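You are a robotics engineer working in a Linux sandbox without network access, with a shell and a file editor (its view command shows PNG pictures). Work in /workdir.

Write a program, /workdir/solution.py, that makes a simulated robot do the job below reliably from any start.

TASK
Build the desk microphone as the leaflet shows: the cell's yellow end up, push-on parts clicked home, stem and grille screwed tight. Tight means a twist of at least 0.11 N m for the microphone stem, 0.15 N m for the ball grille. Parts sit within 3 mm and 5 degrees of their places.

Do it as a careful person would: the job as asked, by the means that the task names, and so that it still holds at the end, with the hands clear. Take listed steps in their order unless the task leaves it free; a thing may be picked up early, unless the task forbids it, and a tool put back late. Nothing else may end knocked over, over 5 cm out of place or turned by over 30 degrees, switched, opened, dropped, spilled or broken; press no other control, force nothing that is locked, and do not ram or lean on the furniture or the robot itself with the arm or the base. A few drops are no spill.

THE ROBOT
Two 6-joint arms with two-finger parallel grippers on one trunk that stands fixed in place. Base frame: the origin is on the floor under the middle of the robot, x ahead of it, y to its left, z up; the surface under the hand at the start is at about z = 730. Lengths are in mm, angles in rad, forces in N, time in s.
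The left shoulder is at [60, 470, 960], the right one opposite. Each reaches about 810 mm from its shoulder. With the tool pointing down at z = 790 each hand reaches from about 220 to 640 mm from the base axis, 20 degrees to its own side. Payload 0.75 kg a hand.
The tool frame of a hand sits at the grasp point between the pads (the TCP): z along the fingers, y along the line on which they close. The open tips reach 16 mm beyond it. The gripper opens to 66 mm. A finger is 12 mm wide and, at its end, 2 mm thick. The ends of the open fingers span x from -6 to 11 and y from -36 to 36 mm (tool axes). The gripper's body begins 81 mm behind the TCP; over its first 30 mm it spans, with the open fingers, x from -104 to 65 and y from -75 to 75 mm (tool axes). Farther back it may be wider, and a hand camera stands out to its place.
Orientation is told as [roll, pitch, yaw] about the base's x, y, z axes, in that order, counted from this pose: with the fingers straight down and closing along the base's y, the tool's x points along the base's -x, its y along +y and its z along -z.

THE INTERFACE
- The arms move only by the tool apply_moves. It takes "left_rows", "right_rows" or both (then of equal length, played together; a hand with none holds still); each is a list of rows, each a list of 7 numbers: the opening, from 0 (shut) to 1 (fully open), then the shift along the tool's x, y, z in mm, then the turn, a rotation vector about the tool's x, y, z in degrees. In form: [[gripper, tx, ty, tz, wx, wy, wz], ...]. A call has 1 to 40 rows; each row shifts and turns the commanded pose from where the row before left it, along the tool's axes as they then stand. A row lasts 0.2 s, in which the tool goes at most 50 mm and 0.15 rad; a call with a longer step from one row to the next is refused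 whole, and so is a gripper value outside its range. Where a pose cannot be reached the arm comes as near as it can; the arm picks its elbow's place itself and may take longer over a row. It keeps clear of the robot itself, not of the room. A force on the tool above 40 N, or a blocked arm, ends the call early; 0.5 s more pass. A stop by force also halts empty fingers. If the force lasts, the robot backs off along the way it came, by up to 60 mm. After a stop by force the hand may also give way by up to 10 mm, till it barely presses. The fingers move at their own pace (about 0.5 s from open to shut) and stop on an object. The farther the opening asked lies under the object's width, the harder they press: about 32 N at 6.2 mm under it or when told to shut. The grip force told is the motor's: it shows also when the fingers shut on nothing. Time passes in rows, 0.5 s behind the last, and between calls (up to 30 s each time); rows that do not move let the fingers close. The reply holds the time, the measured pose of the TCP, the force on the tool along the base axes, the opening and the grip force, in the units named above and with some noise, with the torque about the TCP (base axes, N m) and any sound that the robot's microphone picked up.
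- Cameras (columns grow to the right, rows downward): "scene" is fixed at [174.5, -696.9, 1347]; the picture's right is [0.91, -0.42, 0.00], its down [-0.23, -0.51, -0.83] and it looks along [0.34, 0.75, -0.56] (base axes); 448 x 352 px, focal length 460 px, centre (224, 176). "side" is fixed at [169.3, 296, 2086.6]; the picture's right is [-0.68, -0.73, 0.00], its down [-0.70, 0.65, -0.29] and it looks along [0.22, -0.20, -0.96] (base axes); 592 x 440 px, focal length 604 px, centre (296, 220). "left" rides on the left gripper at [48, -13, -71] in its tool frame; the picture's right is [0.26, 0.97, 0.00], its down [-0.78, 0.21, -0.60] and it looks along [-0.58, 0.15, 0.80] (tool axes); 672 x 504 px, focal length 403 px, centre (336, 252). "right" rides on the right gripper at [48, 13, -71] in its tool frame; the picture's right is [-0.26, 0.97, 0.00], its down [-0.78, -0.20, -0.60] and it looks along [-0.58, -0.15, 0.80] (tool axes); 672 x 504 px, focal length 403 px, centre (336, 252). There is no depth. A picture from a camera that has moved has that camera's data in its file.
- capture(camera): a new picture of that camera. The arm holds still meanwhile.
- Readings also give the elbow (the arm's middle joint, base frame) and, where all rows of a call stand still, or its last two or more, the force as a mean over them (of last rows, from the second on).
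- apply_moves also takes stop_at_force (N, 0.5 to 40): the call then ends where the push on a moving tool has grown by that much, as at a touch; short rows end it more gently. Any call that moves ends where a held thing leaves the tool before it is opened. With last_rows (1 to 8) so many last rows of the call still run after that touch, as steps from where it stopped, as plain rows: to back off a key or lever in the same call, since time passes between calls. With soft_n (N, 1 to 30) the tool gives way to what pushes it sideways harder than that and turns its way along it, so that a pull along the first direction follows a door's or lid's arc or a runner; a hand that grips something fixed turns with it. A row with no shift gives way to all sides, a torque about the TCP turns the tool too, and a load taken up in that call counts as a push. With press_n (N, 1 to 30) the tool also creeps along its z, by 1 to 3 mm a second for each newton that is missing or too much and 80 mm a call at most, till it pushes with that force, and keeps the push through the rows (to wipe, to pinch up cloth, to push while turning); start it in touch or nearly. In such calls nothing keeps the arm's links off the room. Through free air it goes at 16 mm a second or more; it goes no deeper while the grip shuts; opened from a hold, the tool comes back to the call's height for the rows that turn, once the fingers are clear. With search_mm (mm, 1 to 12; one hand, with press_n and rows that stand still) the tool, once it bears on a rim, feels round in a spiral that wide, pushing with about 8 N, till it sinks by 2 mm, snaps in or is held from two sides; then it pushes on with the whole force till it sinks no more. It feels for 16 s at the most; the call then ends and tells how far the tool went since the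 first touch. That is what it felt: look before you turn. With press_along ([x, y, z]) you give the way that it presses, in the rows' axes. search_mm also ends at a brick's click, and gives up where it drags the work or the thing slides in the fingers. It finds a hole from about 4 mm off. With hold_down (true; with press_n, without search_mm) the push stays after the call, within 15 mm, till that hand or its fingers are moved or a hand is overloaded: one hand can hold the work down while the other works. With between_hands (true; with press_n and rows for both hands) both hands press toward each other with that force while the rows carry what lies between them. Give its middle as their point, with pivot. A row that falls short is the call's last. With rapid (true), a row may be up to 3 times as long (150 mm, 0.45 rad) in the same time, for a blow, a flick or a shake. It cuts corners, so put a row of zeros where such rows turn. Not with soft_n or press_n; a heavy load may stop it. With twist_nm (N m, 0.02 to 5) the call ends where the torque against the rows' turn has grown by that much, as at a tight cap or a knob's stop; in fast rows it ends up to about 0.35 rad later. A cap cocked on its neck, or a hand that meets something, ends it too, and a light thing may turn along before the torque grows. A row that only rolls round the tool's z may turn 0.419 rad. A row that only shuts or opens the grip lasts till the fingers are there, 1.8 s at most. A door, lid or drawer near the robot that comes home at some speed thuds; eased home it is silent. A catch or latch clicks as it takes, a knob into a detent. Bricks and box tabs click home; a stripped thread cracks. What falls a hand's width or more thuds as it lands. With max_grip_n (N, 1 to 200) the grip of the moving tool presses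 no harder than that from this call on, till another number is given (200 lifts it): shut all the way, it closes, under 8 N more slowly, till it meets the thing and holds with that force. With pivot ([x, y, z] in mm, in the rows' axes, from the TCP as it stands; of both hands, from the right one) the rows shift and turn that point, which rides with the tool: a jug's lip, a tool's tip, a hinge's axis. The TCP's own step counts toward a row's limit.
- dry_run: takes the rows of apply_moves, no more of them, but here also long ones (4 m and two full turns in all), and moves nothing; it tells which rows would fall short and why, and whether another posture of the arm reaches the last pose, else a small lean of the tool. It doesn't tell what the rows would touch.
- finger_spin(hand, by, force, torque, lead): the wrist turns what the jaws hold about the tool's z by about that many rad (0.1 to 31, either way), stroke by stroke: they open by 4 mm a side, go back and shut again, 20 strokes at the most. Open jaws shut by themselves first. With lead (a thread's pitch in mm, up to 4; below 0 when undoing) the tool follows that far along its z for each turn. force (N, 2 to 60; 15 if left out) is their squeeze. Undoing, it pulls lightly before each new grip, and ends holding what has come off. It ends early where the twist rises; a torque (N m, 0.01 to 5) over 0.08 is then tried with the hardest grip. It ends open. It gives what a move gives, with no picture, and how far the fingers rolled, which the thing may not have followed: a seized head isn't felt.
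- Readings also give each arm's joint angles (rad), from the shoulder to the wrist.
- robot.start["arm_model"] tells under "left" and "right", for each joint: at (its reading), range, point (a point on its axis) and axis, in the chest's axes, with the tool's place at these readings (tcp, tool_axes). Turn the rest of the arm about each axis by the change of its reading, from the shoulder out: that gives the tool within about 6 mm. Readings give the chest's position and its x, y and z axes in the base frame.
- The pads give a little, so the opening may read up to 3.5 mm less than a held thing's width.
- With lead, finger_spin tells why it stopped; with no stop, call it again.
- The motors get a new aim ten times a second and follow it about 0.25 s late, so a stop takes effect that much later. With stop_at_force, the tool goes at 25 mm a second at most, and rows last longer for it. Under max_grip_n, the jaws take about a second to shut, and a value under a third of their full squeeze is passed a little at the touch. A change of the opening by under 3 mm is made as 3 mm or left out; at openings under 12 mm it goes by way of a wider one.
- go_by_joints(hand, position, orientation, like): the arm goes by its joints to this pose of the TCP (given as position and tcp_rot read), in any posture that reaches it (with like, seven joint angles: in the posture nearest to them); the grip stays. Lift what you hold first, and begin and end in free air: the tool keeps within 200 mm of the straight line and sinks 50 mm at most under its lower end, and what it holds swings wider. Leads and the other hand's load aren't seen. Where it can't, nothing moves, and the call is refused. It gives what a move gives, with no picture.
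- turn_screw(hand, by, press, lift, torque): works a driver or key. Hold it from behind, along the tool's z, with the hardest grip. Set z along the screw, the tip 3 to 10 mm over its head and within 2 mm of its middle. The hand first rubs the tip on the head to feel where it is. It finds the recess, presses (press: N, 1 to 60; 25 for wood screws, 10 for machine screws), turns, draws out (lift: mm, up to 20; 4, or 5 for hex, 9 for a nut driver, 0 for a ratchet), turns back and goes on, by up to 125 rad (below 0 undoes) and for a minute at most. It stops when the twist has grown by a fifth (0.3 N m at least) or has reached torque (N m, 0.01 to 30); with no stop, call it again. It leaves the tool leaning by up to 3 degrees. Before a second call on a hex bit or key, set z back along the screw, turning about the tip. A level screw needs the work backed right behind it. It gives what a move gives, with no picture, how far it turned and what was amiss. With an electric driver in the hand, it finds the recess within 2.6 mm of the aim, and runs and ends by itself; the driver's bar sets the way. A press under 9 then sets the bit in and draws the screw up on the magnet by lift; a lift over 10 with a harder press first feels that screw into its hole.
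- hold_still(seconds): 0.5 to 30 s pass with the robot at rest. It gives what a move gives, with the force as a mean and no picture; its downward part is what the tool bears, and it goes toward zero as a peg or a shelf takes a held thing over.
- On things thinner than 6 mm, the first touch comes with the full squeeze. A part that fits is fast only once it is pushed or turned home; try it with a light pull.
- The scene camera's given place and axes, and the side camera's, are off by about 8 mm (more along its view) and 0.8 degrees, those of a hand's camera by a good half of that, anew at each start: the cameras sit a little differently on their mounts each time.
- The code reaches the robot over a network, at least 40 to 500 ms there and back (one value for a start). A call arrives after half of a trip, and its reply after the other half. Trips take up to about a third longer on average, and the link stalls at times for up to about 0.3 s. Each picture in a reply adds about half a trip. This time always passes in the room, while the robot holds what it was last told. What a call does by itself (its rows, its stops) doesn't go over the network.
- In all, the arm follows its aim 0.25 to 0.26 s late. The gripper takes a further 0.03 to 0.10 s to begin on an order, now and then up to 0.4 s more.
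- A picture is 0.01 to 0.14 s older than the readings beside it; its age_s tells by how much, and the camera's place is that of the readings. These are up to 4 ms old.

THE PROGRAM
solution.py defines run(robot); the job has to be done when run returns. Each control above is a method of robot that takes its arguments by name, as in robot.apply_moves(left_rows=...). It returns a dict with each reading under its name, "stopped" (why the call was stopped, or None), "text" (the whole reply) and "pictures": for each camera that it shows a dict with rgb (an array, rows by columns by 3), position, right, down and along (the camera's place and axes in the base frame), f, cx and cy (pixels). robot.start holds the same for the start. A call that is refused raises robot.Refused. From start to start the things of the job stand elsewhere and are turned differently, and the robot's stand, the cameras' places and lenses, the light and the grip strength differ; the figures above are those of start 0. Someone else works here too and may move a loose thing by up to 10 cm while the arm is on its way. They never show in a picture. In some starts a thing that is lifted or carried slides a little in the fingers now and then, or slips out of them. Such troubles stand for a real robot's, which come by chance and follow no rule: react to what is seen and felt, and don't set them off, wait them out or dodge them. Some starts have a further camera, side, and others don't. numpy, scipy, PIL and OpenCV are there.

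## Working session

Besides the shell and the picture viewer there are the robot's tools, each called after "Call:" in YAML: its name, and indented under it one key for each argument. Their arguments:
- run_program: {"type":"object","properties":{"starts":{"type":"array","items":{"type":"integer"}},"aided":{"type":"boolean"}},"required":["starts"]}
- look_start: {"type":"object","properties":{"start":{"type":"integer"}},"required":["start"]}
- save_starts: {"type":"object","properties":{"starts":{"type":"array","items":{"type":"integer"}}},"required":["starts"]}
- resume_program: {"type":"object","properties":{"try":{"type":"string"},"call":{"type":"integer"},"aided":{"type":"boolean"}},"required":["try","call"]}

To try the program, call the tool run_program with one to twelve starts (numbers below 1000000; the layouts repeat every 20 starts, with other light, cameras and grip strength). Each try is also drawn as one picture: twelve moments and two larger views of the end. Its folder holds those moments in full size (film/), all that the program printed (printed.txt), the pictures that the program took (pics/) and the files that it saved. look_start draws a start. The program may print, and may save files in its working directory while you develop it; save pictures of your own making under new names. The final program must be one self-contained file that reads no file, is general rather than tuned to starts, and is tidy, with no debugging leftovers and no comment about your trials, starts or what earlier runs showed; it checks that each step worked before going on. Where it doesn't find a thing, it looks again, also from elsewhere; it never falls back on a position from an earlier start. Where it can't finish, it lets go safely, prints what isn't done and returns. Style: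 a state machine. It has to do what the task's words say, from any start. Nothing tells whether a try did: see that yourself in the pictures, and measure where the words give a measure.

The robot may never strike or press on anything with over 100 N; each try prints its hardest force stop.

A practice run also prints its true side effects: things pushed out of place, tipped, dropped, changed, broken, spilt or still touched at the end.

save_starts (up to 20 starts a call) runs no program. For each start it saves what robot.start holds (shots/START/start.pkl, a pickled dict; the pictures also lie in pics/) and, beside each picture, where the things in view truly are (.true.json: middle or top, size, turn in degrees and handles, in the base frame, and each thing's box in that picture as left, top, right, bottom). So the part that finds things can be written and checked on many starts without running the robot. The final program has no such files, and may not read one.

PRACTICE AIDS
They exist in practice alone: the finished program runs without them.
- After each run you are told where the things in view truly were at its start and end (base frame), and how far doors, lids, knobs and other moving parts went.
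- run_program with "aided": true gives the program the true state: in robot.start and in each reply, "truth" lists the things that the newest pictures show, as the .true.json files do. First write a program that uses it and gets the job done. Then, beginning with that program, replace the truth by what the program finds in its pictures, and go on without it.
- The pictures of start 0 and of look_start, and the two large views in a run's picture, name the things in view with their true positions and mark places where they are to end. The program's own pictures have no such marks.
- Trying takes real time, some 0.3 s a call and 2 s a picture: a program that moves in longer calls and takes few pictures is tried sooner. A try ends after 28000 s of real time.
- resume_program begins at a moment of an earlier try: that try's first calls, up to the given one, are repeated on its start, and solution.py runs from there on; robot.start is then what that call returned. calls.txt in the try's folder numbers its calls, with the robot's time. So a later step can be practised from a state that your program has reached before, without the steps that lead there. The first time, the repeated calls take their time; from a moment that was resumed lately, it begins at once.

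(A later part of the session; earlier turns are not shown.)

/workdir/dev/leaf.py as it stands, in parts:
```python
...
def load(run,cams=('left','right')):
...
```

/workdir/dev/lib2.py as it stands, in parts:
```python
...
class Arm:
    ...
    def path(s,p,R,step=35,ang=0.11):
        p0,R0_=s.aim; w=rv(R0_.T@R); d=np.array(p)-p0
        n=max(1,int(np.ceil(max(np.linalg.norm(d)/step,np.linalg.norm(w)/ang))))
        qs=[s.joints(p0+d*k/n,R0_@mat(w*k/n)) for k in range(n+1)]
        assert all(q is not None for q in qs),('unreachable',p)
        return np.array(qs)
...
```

View /tmp/before0.png

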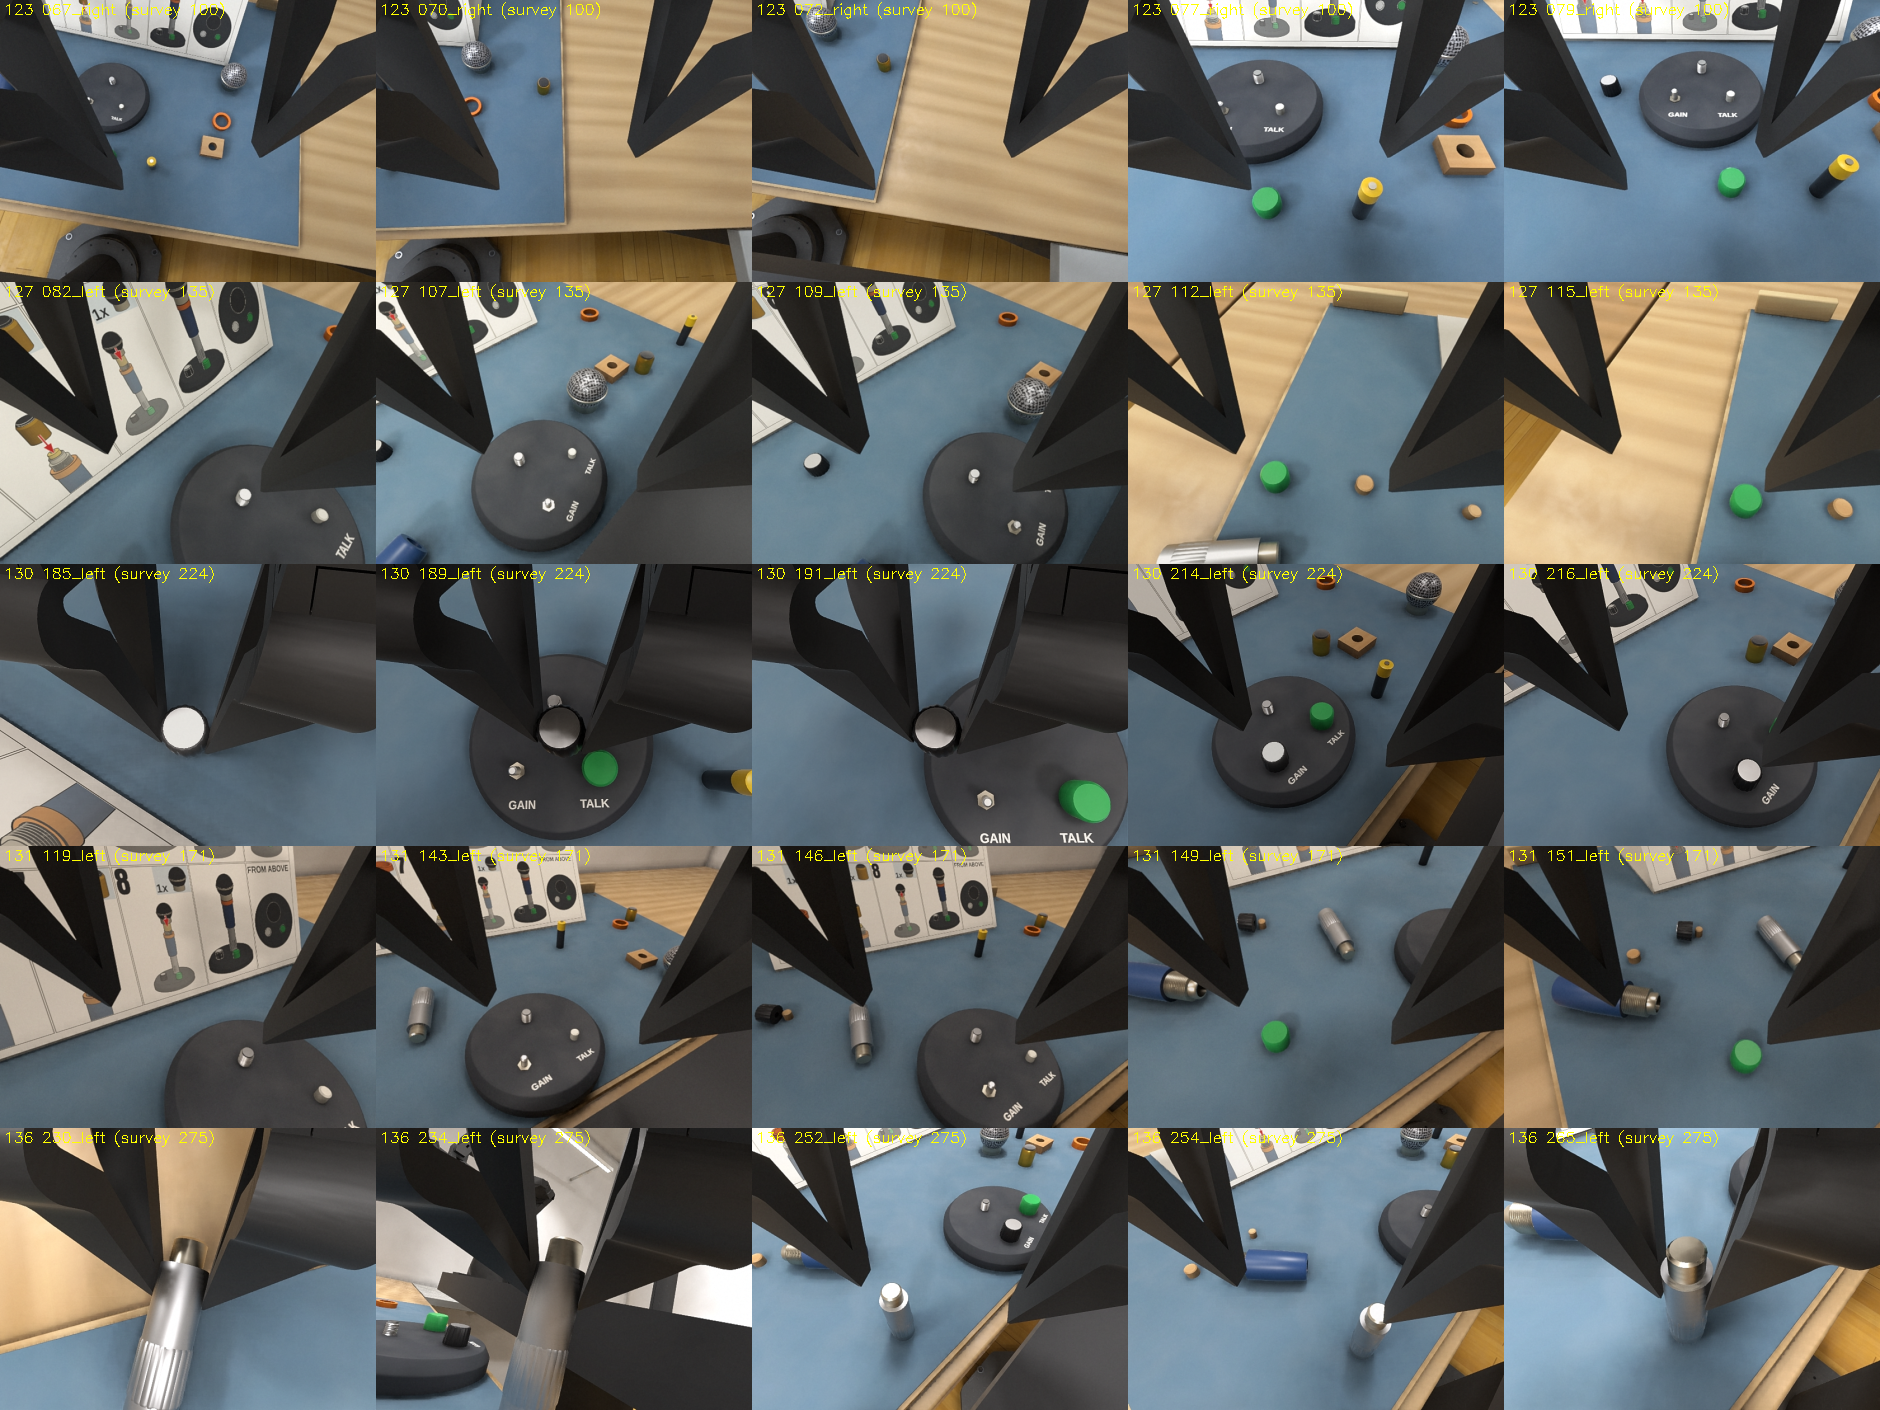

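View /tmp/before1.png

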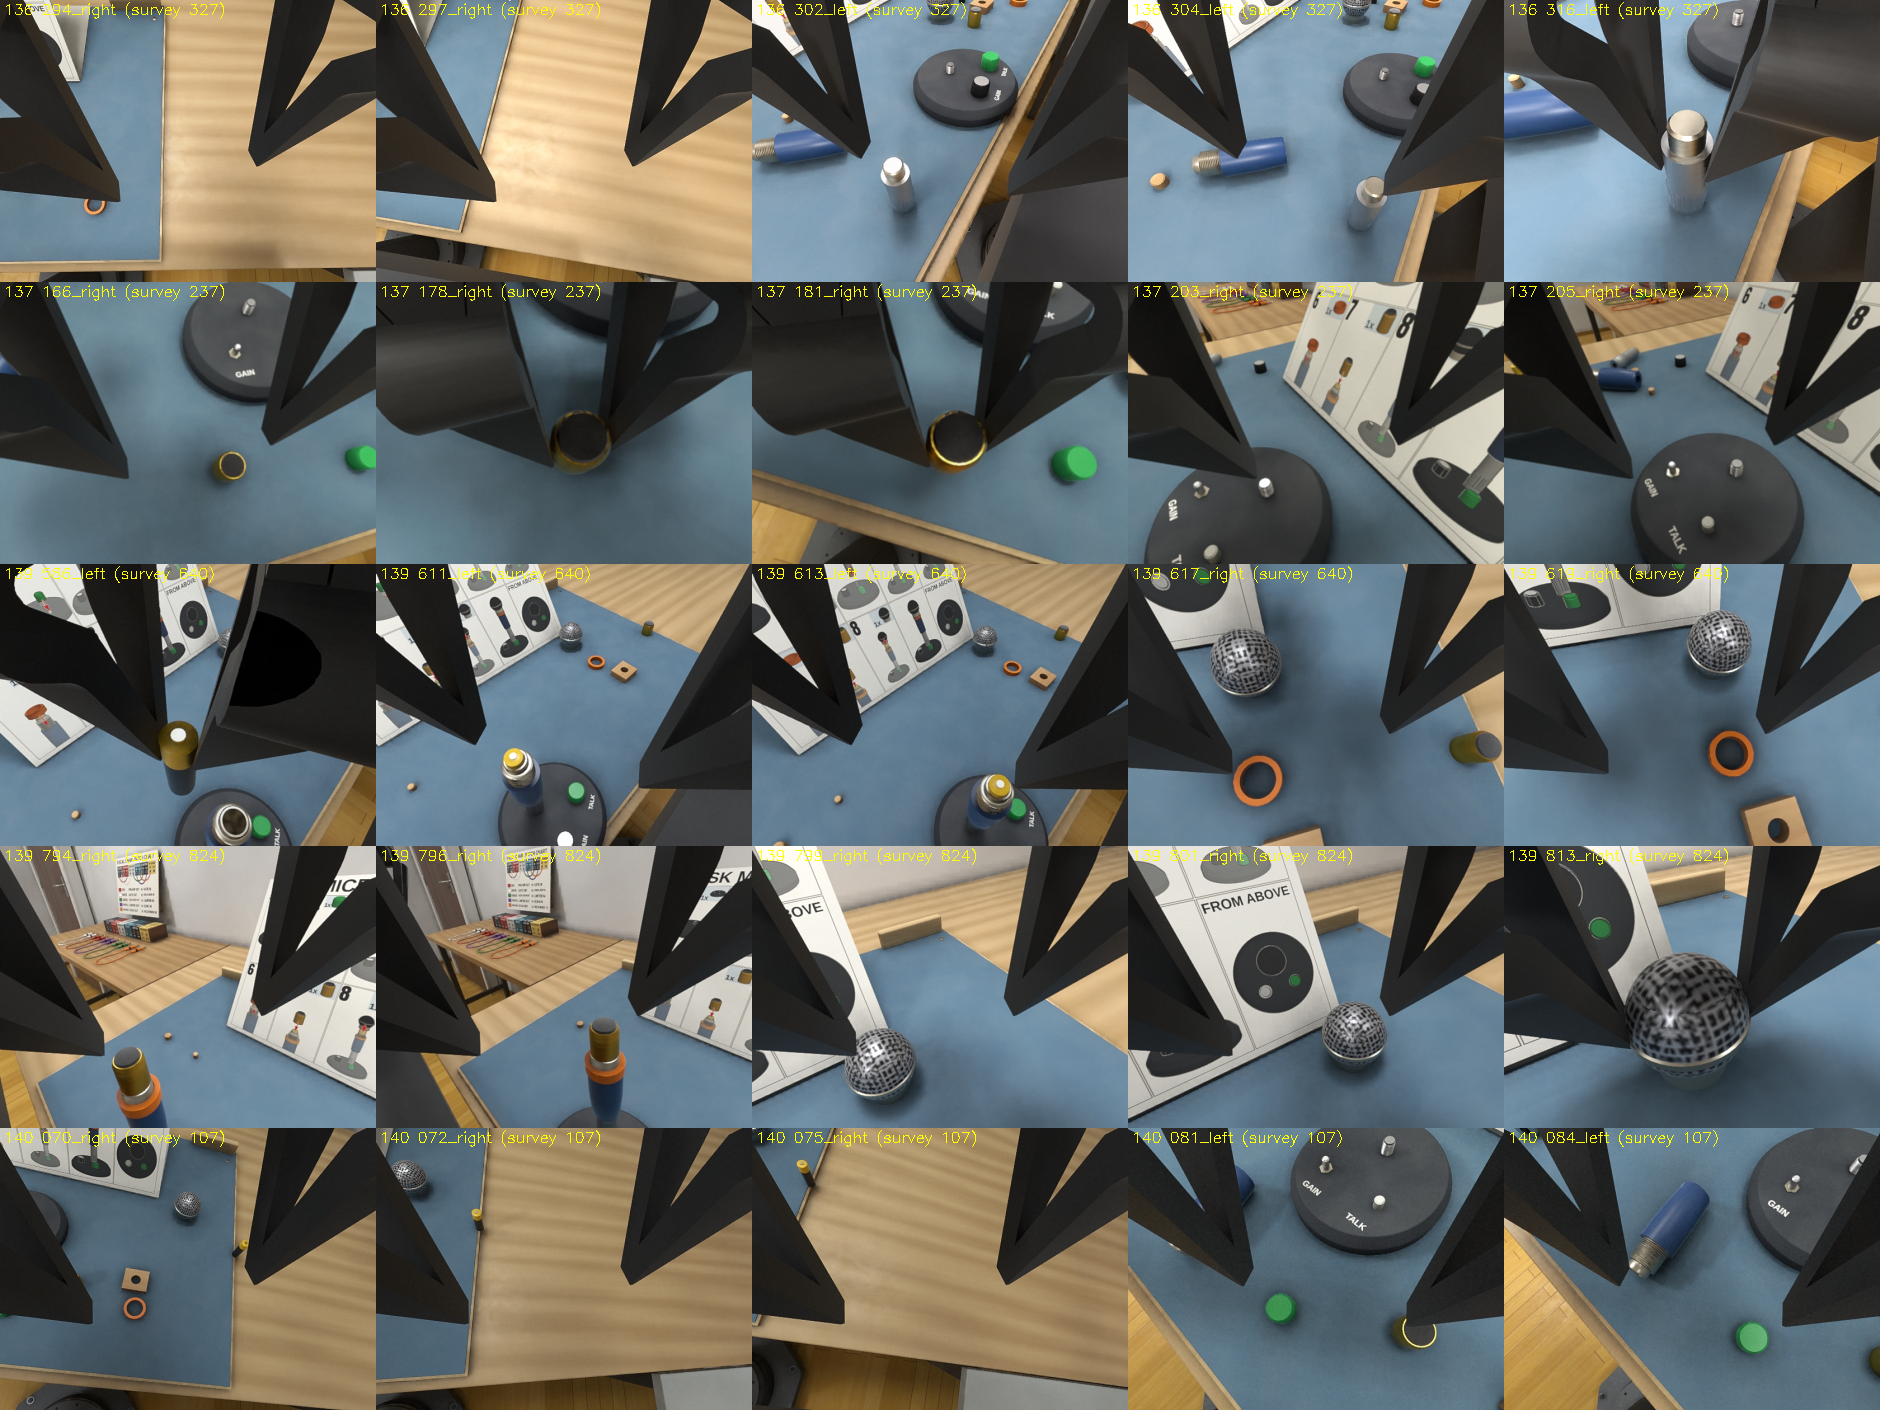

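View /tmp/before2.png

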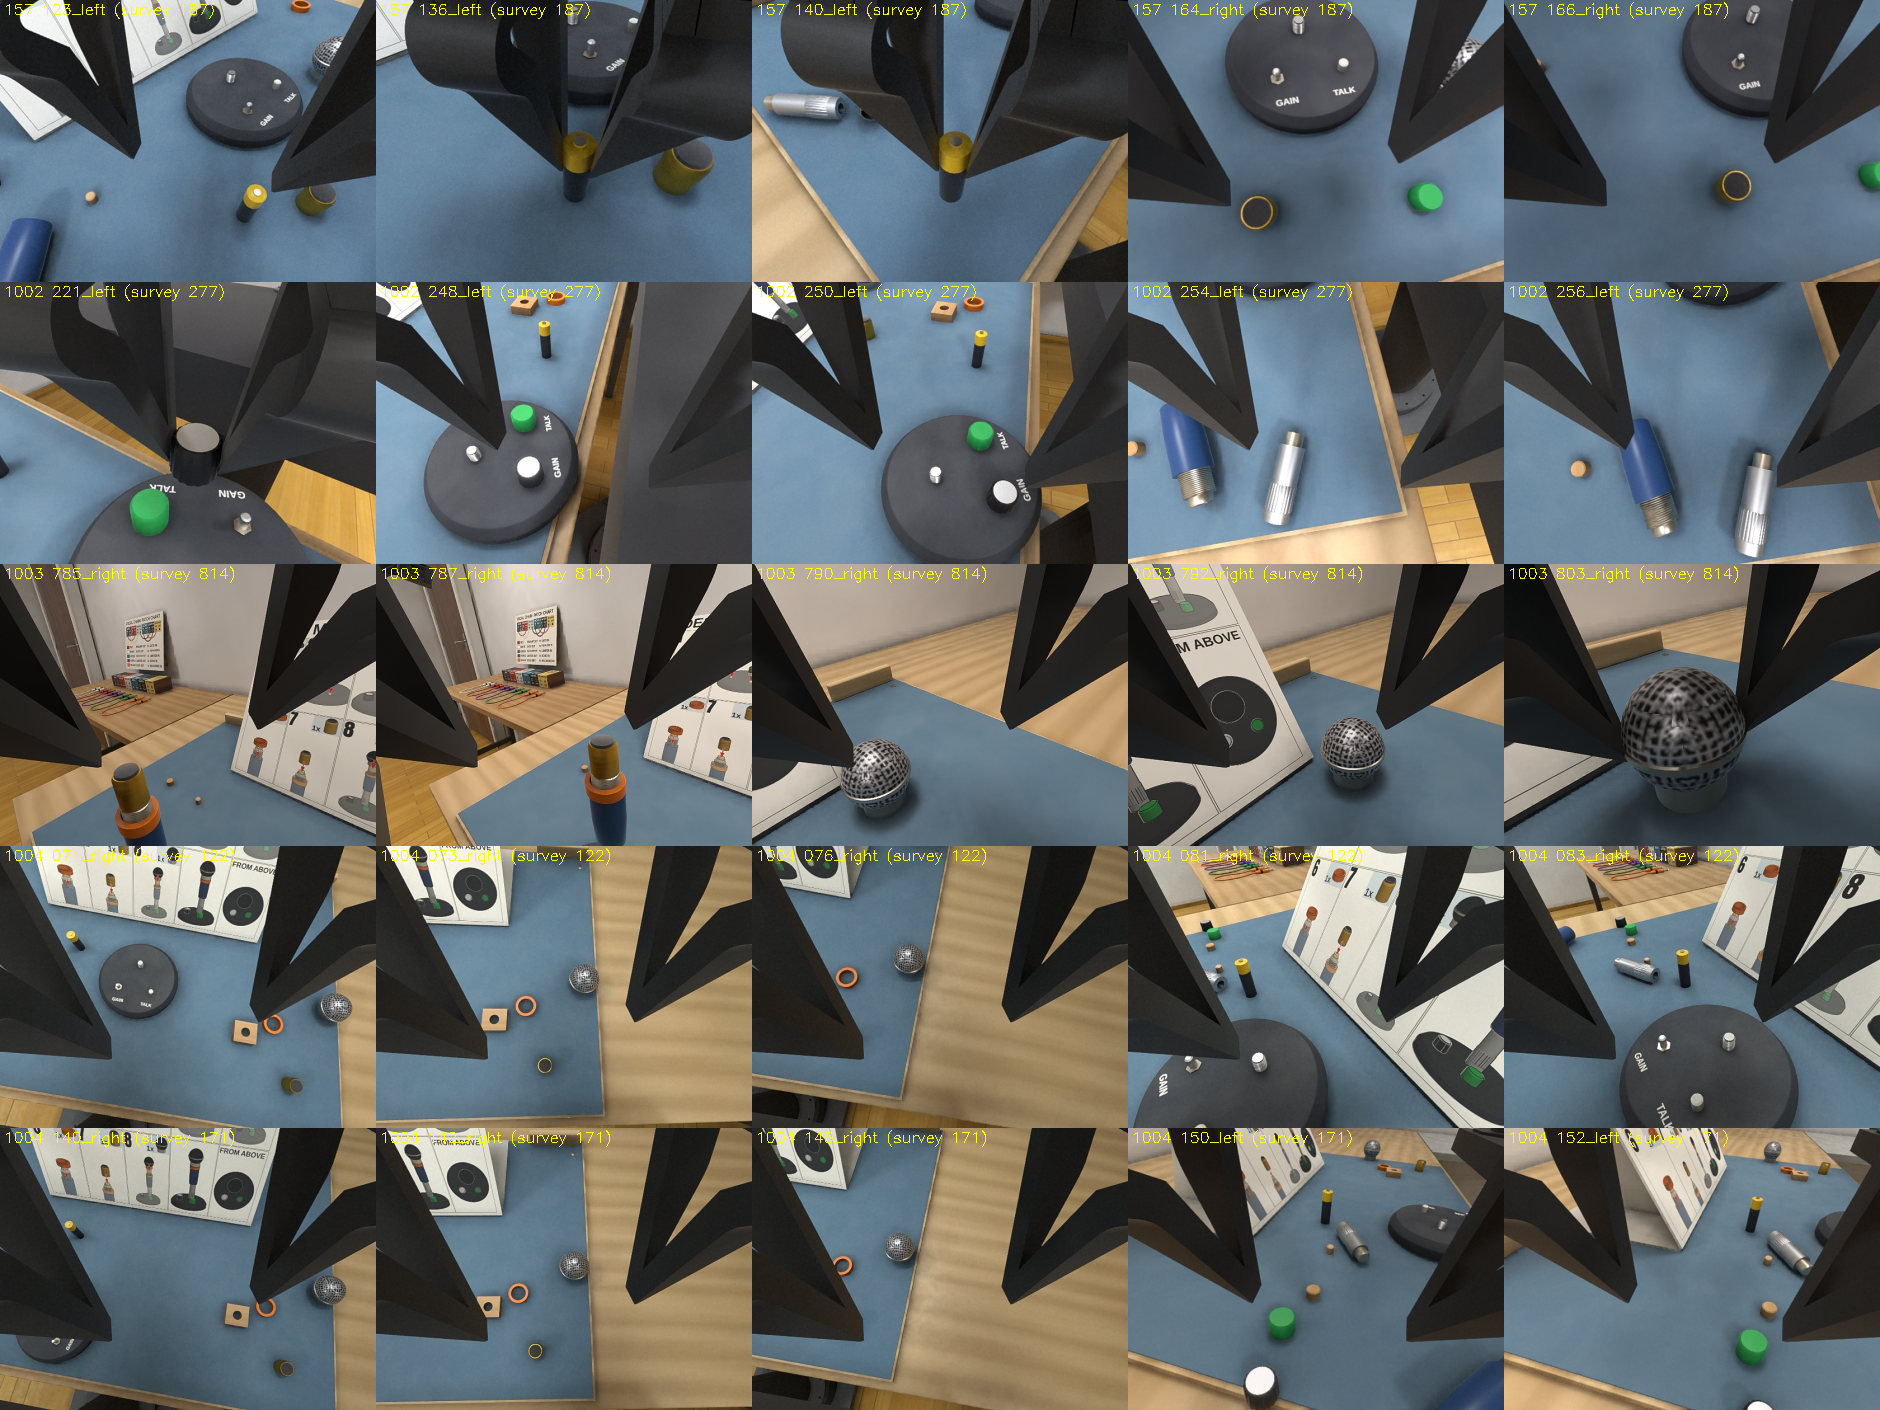

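View /tmp/before3.png

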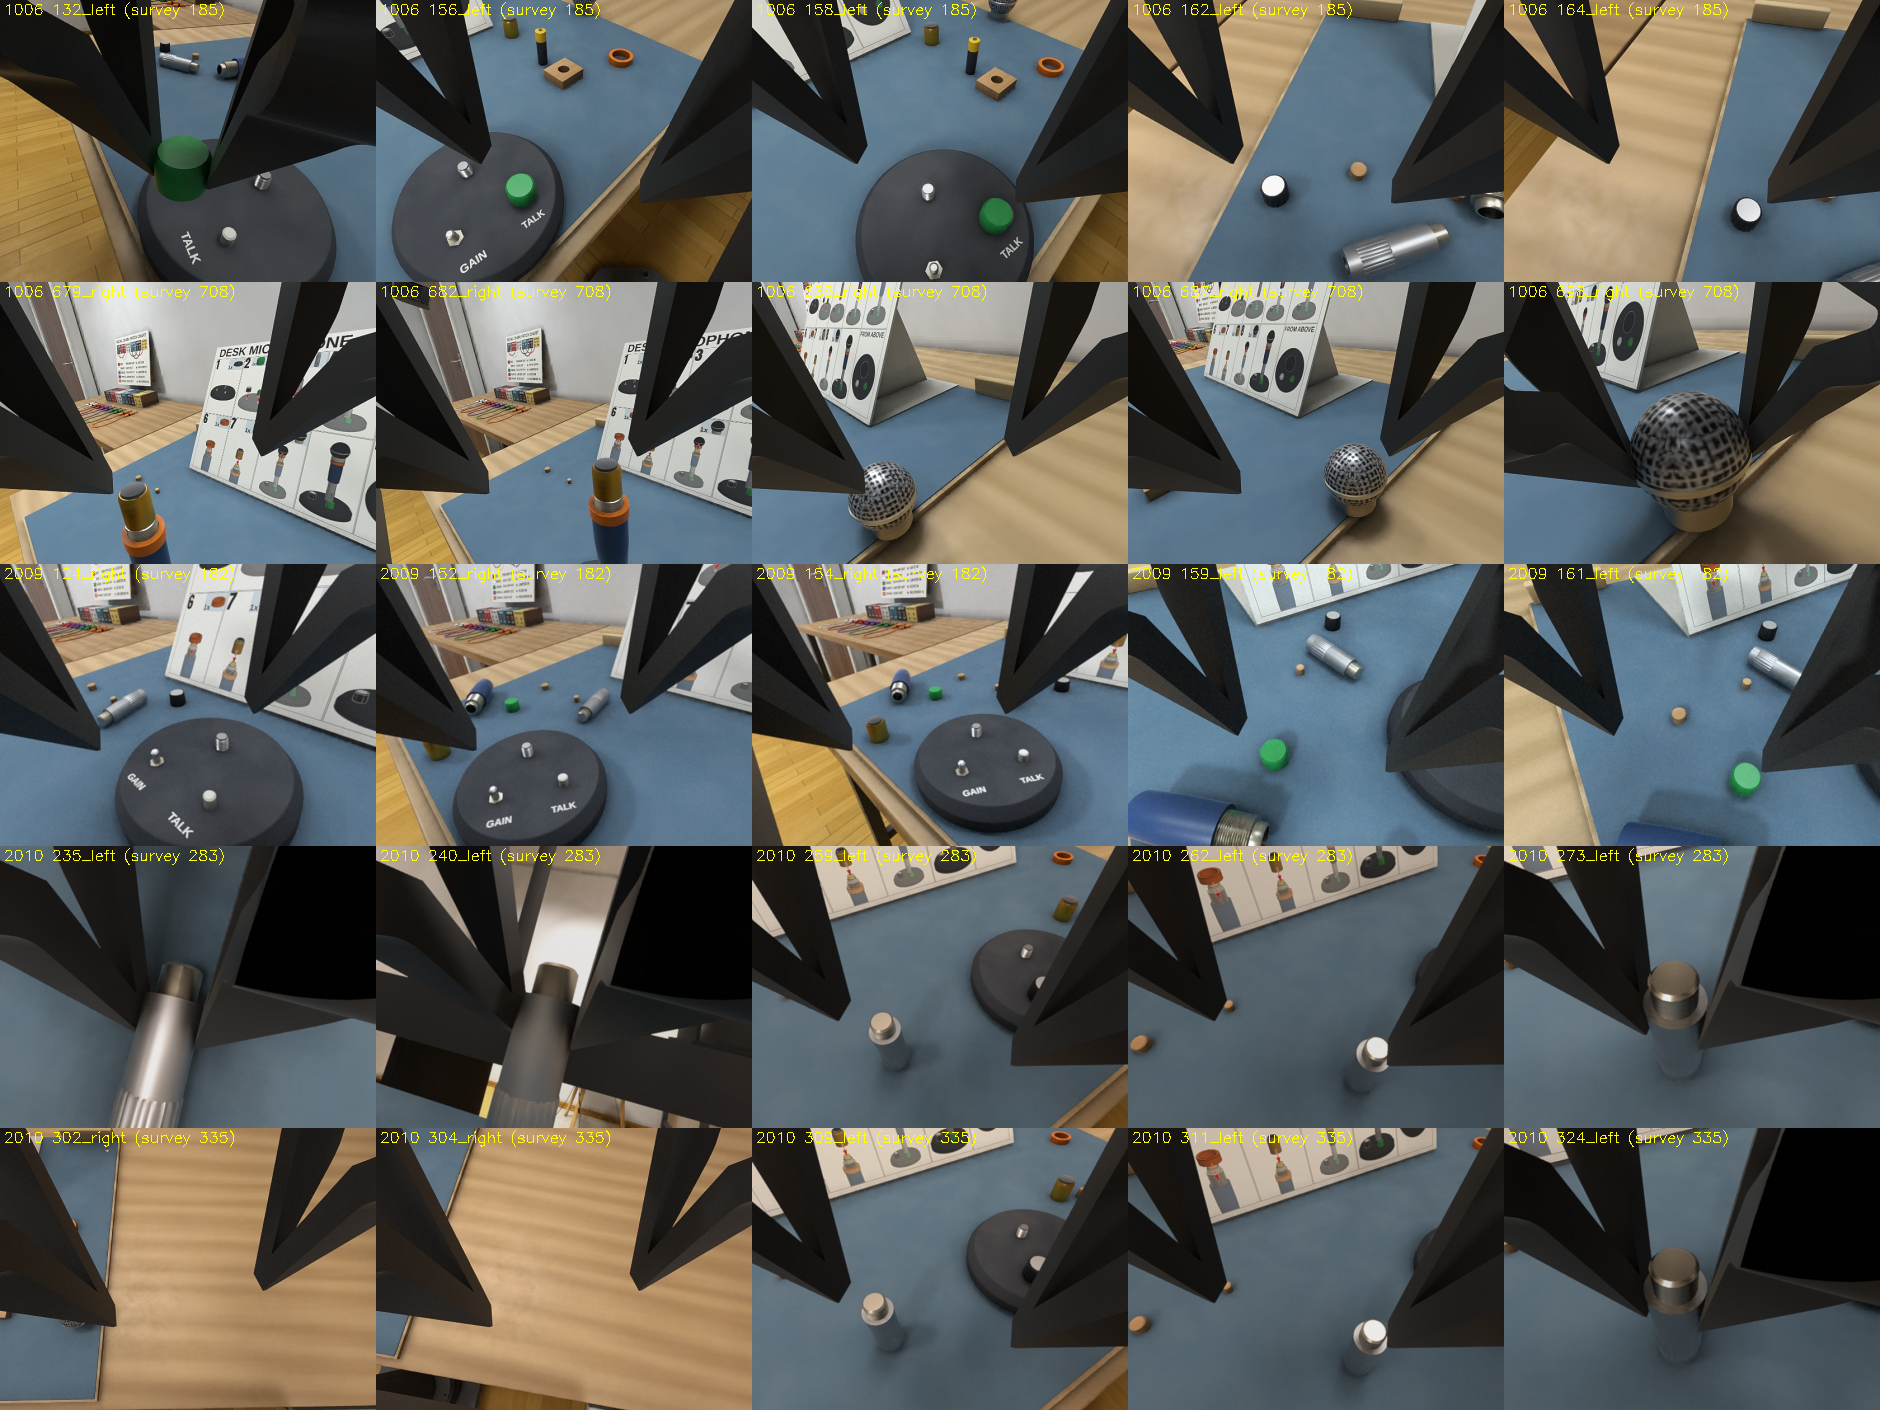

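View /tmp/before4.png

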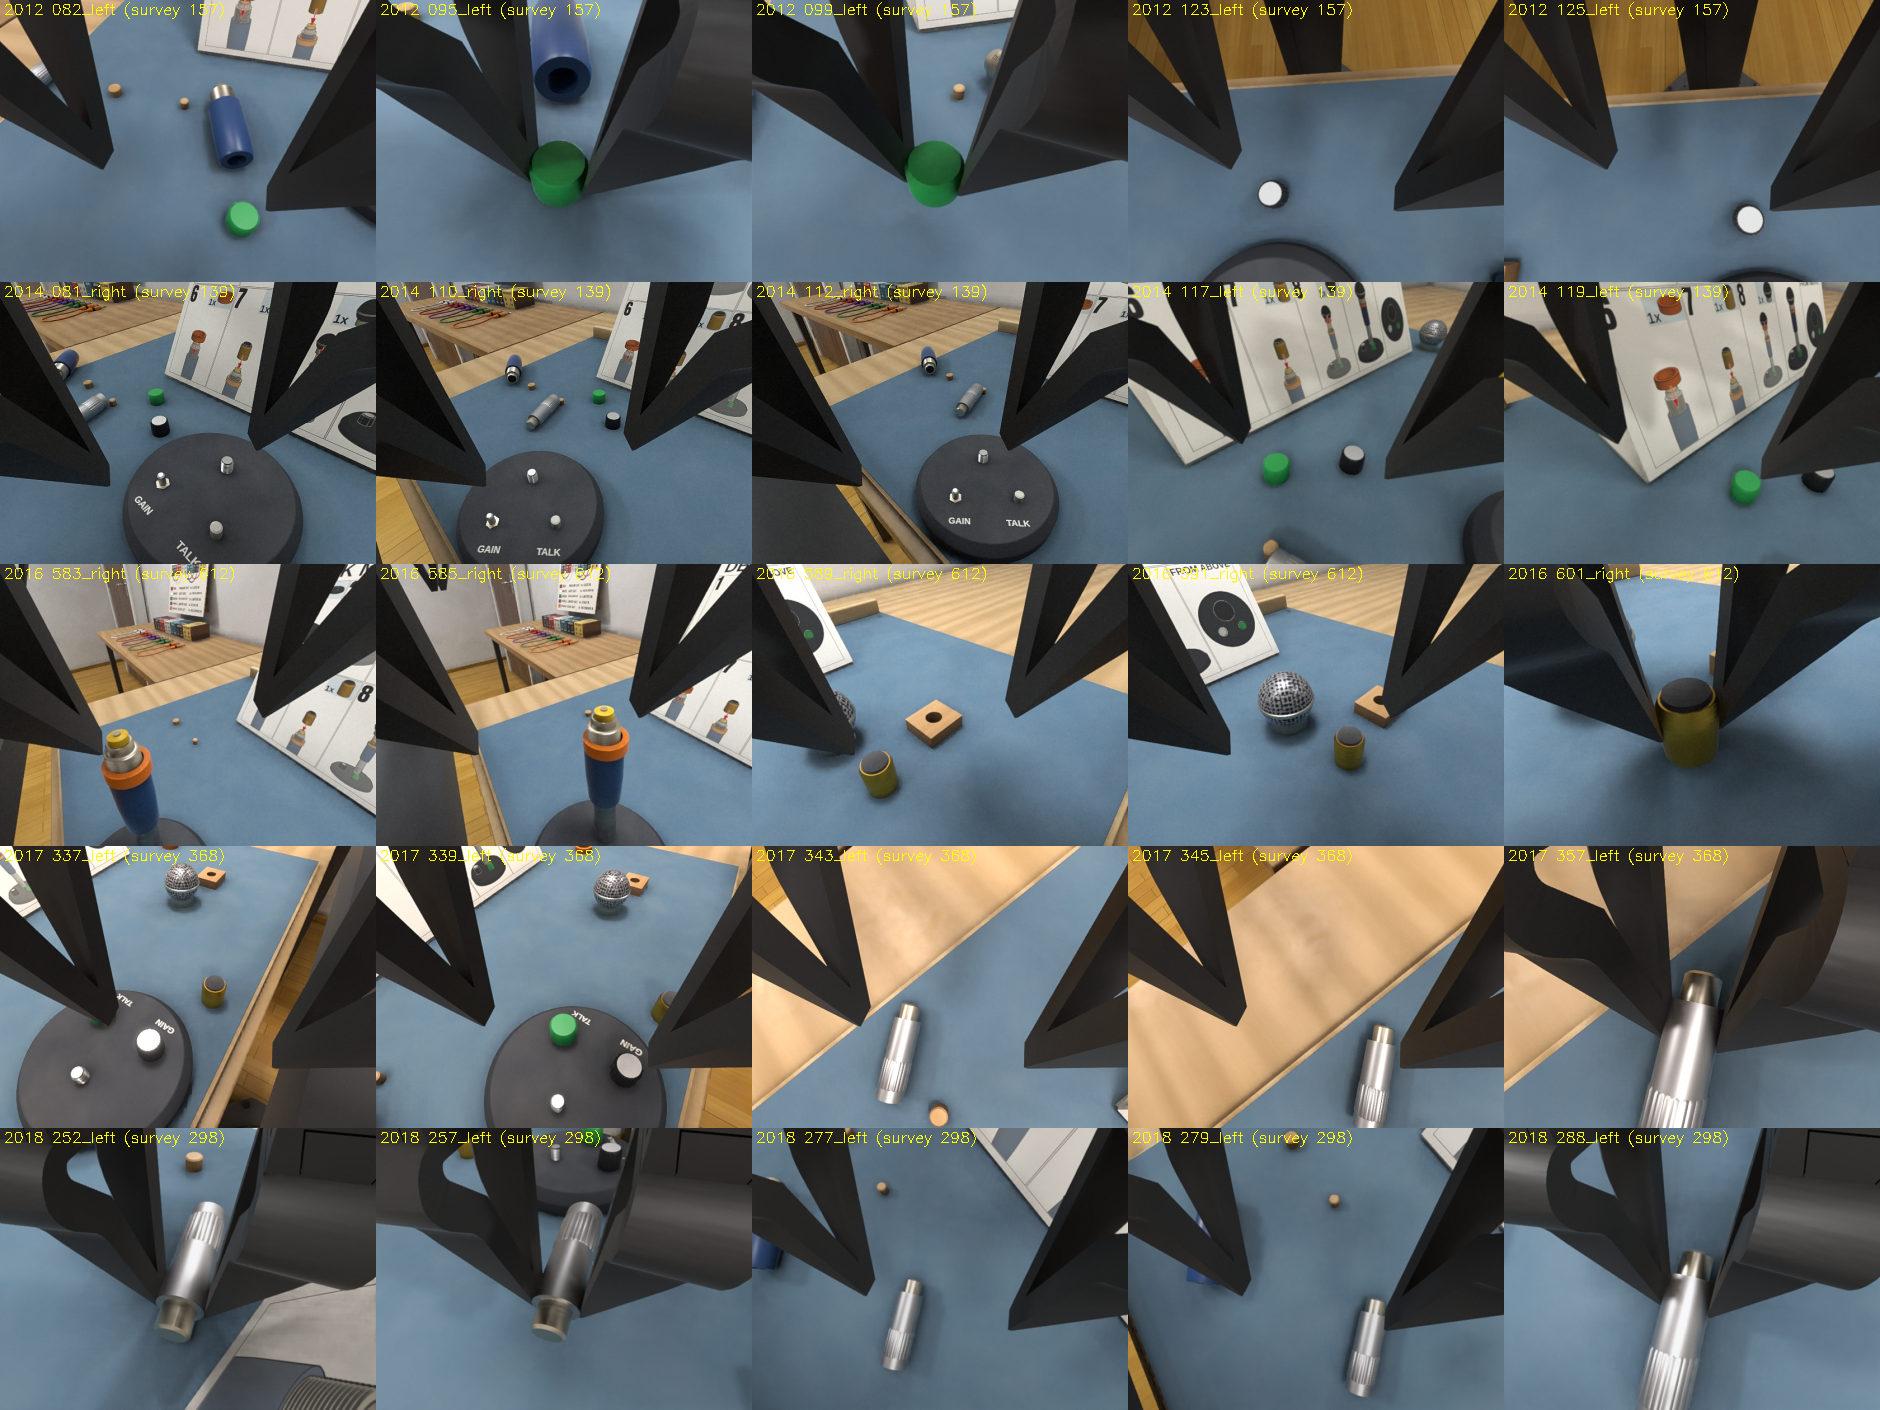

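```bash
cd /workdir && sed -n 177,260p solution.py; cat runs/063_start1002/pics/254_left.json
```

```text
class Link:
    """The robot and its newest readings; `clicks` counts the fits heard to snap in and not to pop out."""

    def __init__(self, robot):
        self.robot, self.readings, self.clicks = robot, robot.start, 0

    def call(self, control, **arguments):
        try:
            reply = getattr(self.robot, control)(**arguments)
        except self.robot.Refused as refusal:
            raise Trouble(f"{control} was refused: {refusal}")
        if "left_position" in reply:
            self.readings = reply
        heard = str(reply.get("heard") or "")
        self.clicks += heard.count("snap") - heard.count("pop")
        return reply


class Arm:
    """One arm, steered in joint space against the sag and friction of its joints.

    `tip` is the point, fixed in the tool, that the moves place; `aim` holds the
    joint angles last commanded and `goal` the pose that they were meant to give.
    `held` is the thing in the fingers, with its pose in the tool's axes.
    """

    def __init__(self, link, side):
        self.link, self.side, self.held = link, side, None
        self.read = self.chain = Chain(side)
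        self.tip, self.trim, self.gain = np.zeros(3), np.zeros(6), np.ones(3)
        self.opening = min(self.width, FULL_OPENING)
        self.aim, self.goal, self.aim_known = self.q, self.pose, False
        self.read.camera = relative(self.pose, camera_pose(link.readings["pictures"][side]))

    def reading(self, name):
        return np.array(self.link.readings[f"{self.side}_{name}"], float)

    @property
    def width(self):
        return float(self.reading("width"))

    @property
    def q(self):
        """The joint readings, sharpened by the finer reading of the TCP's pose."""
        q = np.delete(self.reading("joint angles"), 2)
        p, R = self.read.tool(q)
        axes = tool_axes(*np.degrees(self.reading("tcp_rot")))
        weight = 1 / np.repeat([50, 0.6], 3)
        A = np.vstack([self.read.jacobian(q, np.zeros(3)) * weight[:, None], np.eye(6)])
        b = np.r_[np.r_[self.reading("position") - p, rotvec(axes @ R.T)] * weight, np.zeros(6)]
        return q + np.linalg.lstsq(A, b, rcond=None)[0]

    @property
    def pose(self):
        """Where the tip truly is, and the tool's true axes."""
        return self.tip_pose(self.q)

    def holds(self):
        return self.held is not None and self.width > 6

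    def tip_pose(self, q):
        p, R = self.chain.tool(q)
        return Pose(p + R @ self.tip, R)

    def use_tip(self, tip):
        self.goal, self.tip = Pose(self.goal.p + self.goal.R @ (tip - self.tip), self.goal.R), tip

    def joints(self, p, R):
        q = self.chain.joints(p - R @ self.tip, R)
        if not within_limits(q, 0.03):
            raise Trouble(f"the {self.side} arm cannot reach that far")
        return q

    def compensate(self, q, motion):
        """The command that brings the joints to q when they arrive with this motion."""
        tool, (shoulder, _, elbow, wrist, *_), axes = self.read.links(q)
        hand = wrist + tool.R[:, 2] * 75
        masses = ((0.8, shoulder + 0.65 * (elbow - shoulder)), (1.1, (elbow + wrist) / 2), (1.1, hand))
        loads = [9.81e-3 * axes[1] @ np.cross(UP, sum(m * (c - pivot) for m, c in borne))
                 for pivot, borne in ((shoulder, masses), (elbow, masses[1:]))]
        sag = vec(0, 2.1 * loads[0], 2.3 * loads[1], 0, 0, 0)
        friction = vec(5, 4 + loads[0], 6.5, 2.5, 2, 4.3)
        return q + 1e-3 * (friction * np.clip(motion / 0.003, -1, 1) - sag) + self.trim

{"position": [247.6, 277.8, 931.7], "right": [0.9735, -0.1554, 0.1678], "down": [-0.1838, -0.9682, 0.1697], "along": [0.136, -0.196, -0.9712], "f": 402.8, "cx": 336.0, "cy": 252.0, "age_s": 0.051}
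```

```bash
cd /workdir && cat > dev/after.py <<'EOF'
# where the hand looked just before and just after each re-survey
import sys,glob,os,json,cv2,numpy as np
ev={123:[100],127:[135],130:[224],131:[171],136:[275,327],137:[237],139:[640,824],140:[107],157:[187],1002:[277],1003:[814],1004:[122,171],1006:[185,708],2009:[182],2010:[283,335],2012:[157],2014:[139],2016:[612],2017:[368],2018:[298]}
num=lambda f:int(os.path.basename(f).split('_')[0])
def cam(f):
    j=json.load(open(f[:-4]+'.json')); j=j.get('camera',j); return j
rows=[]
for s,ns in ev.items():
    run=[r for a in ('060','061','062','063','066','067') for r in glob.glob(f'/workdir/runs/{a}_start{s}')][0]
    fs=sorted(glob.glob(run+'/pics/*.png'),key=num)
    for n in ns:
        prev=[f for f in fs if num(f)<n][-1:]
        rest=[f for f in fs if num(f)>=n]
        k=next(i for i,f in enumerate(rest) if cam(f)['position'][2]<1040 and i>=5)
        nxt=rest[k:k+4]
        ims=[]
        for f in prev+nxt:
            i=cv2.imread(f)[::-1,::-1].copy()
            i=cv2.resize(i,(376,282),interpolation=cv2.INTER_AREA)
            cv2.putText(i,f'{s} {os.path.basename(f)[:-4]} (s{n}) {np.round(cam(f)["position"]).astype(int)}',(3,14),0,0.48,(0,255,255),1)
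            ims.append(i)
        rows.append(np.hstack(ims))
for k in range(0,len(rows),5):
    cv2.imwrite(f'/tmp/after{k//5}.png',np.vstack(rows[k:k+5]))
EOF
python dev/after.py
```

```text
(no output)
```

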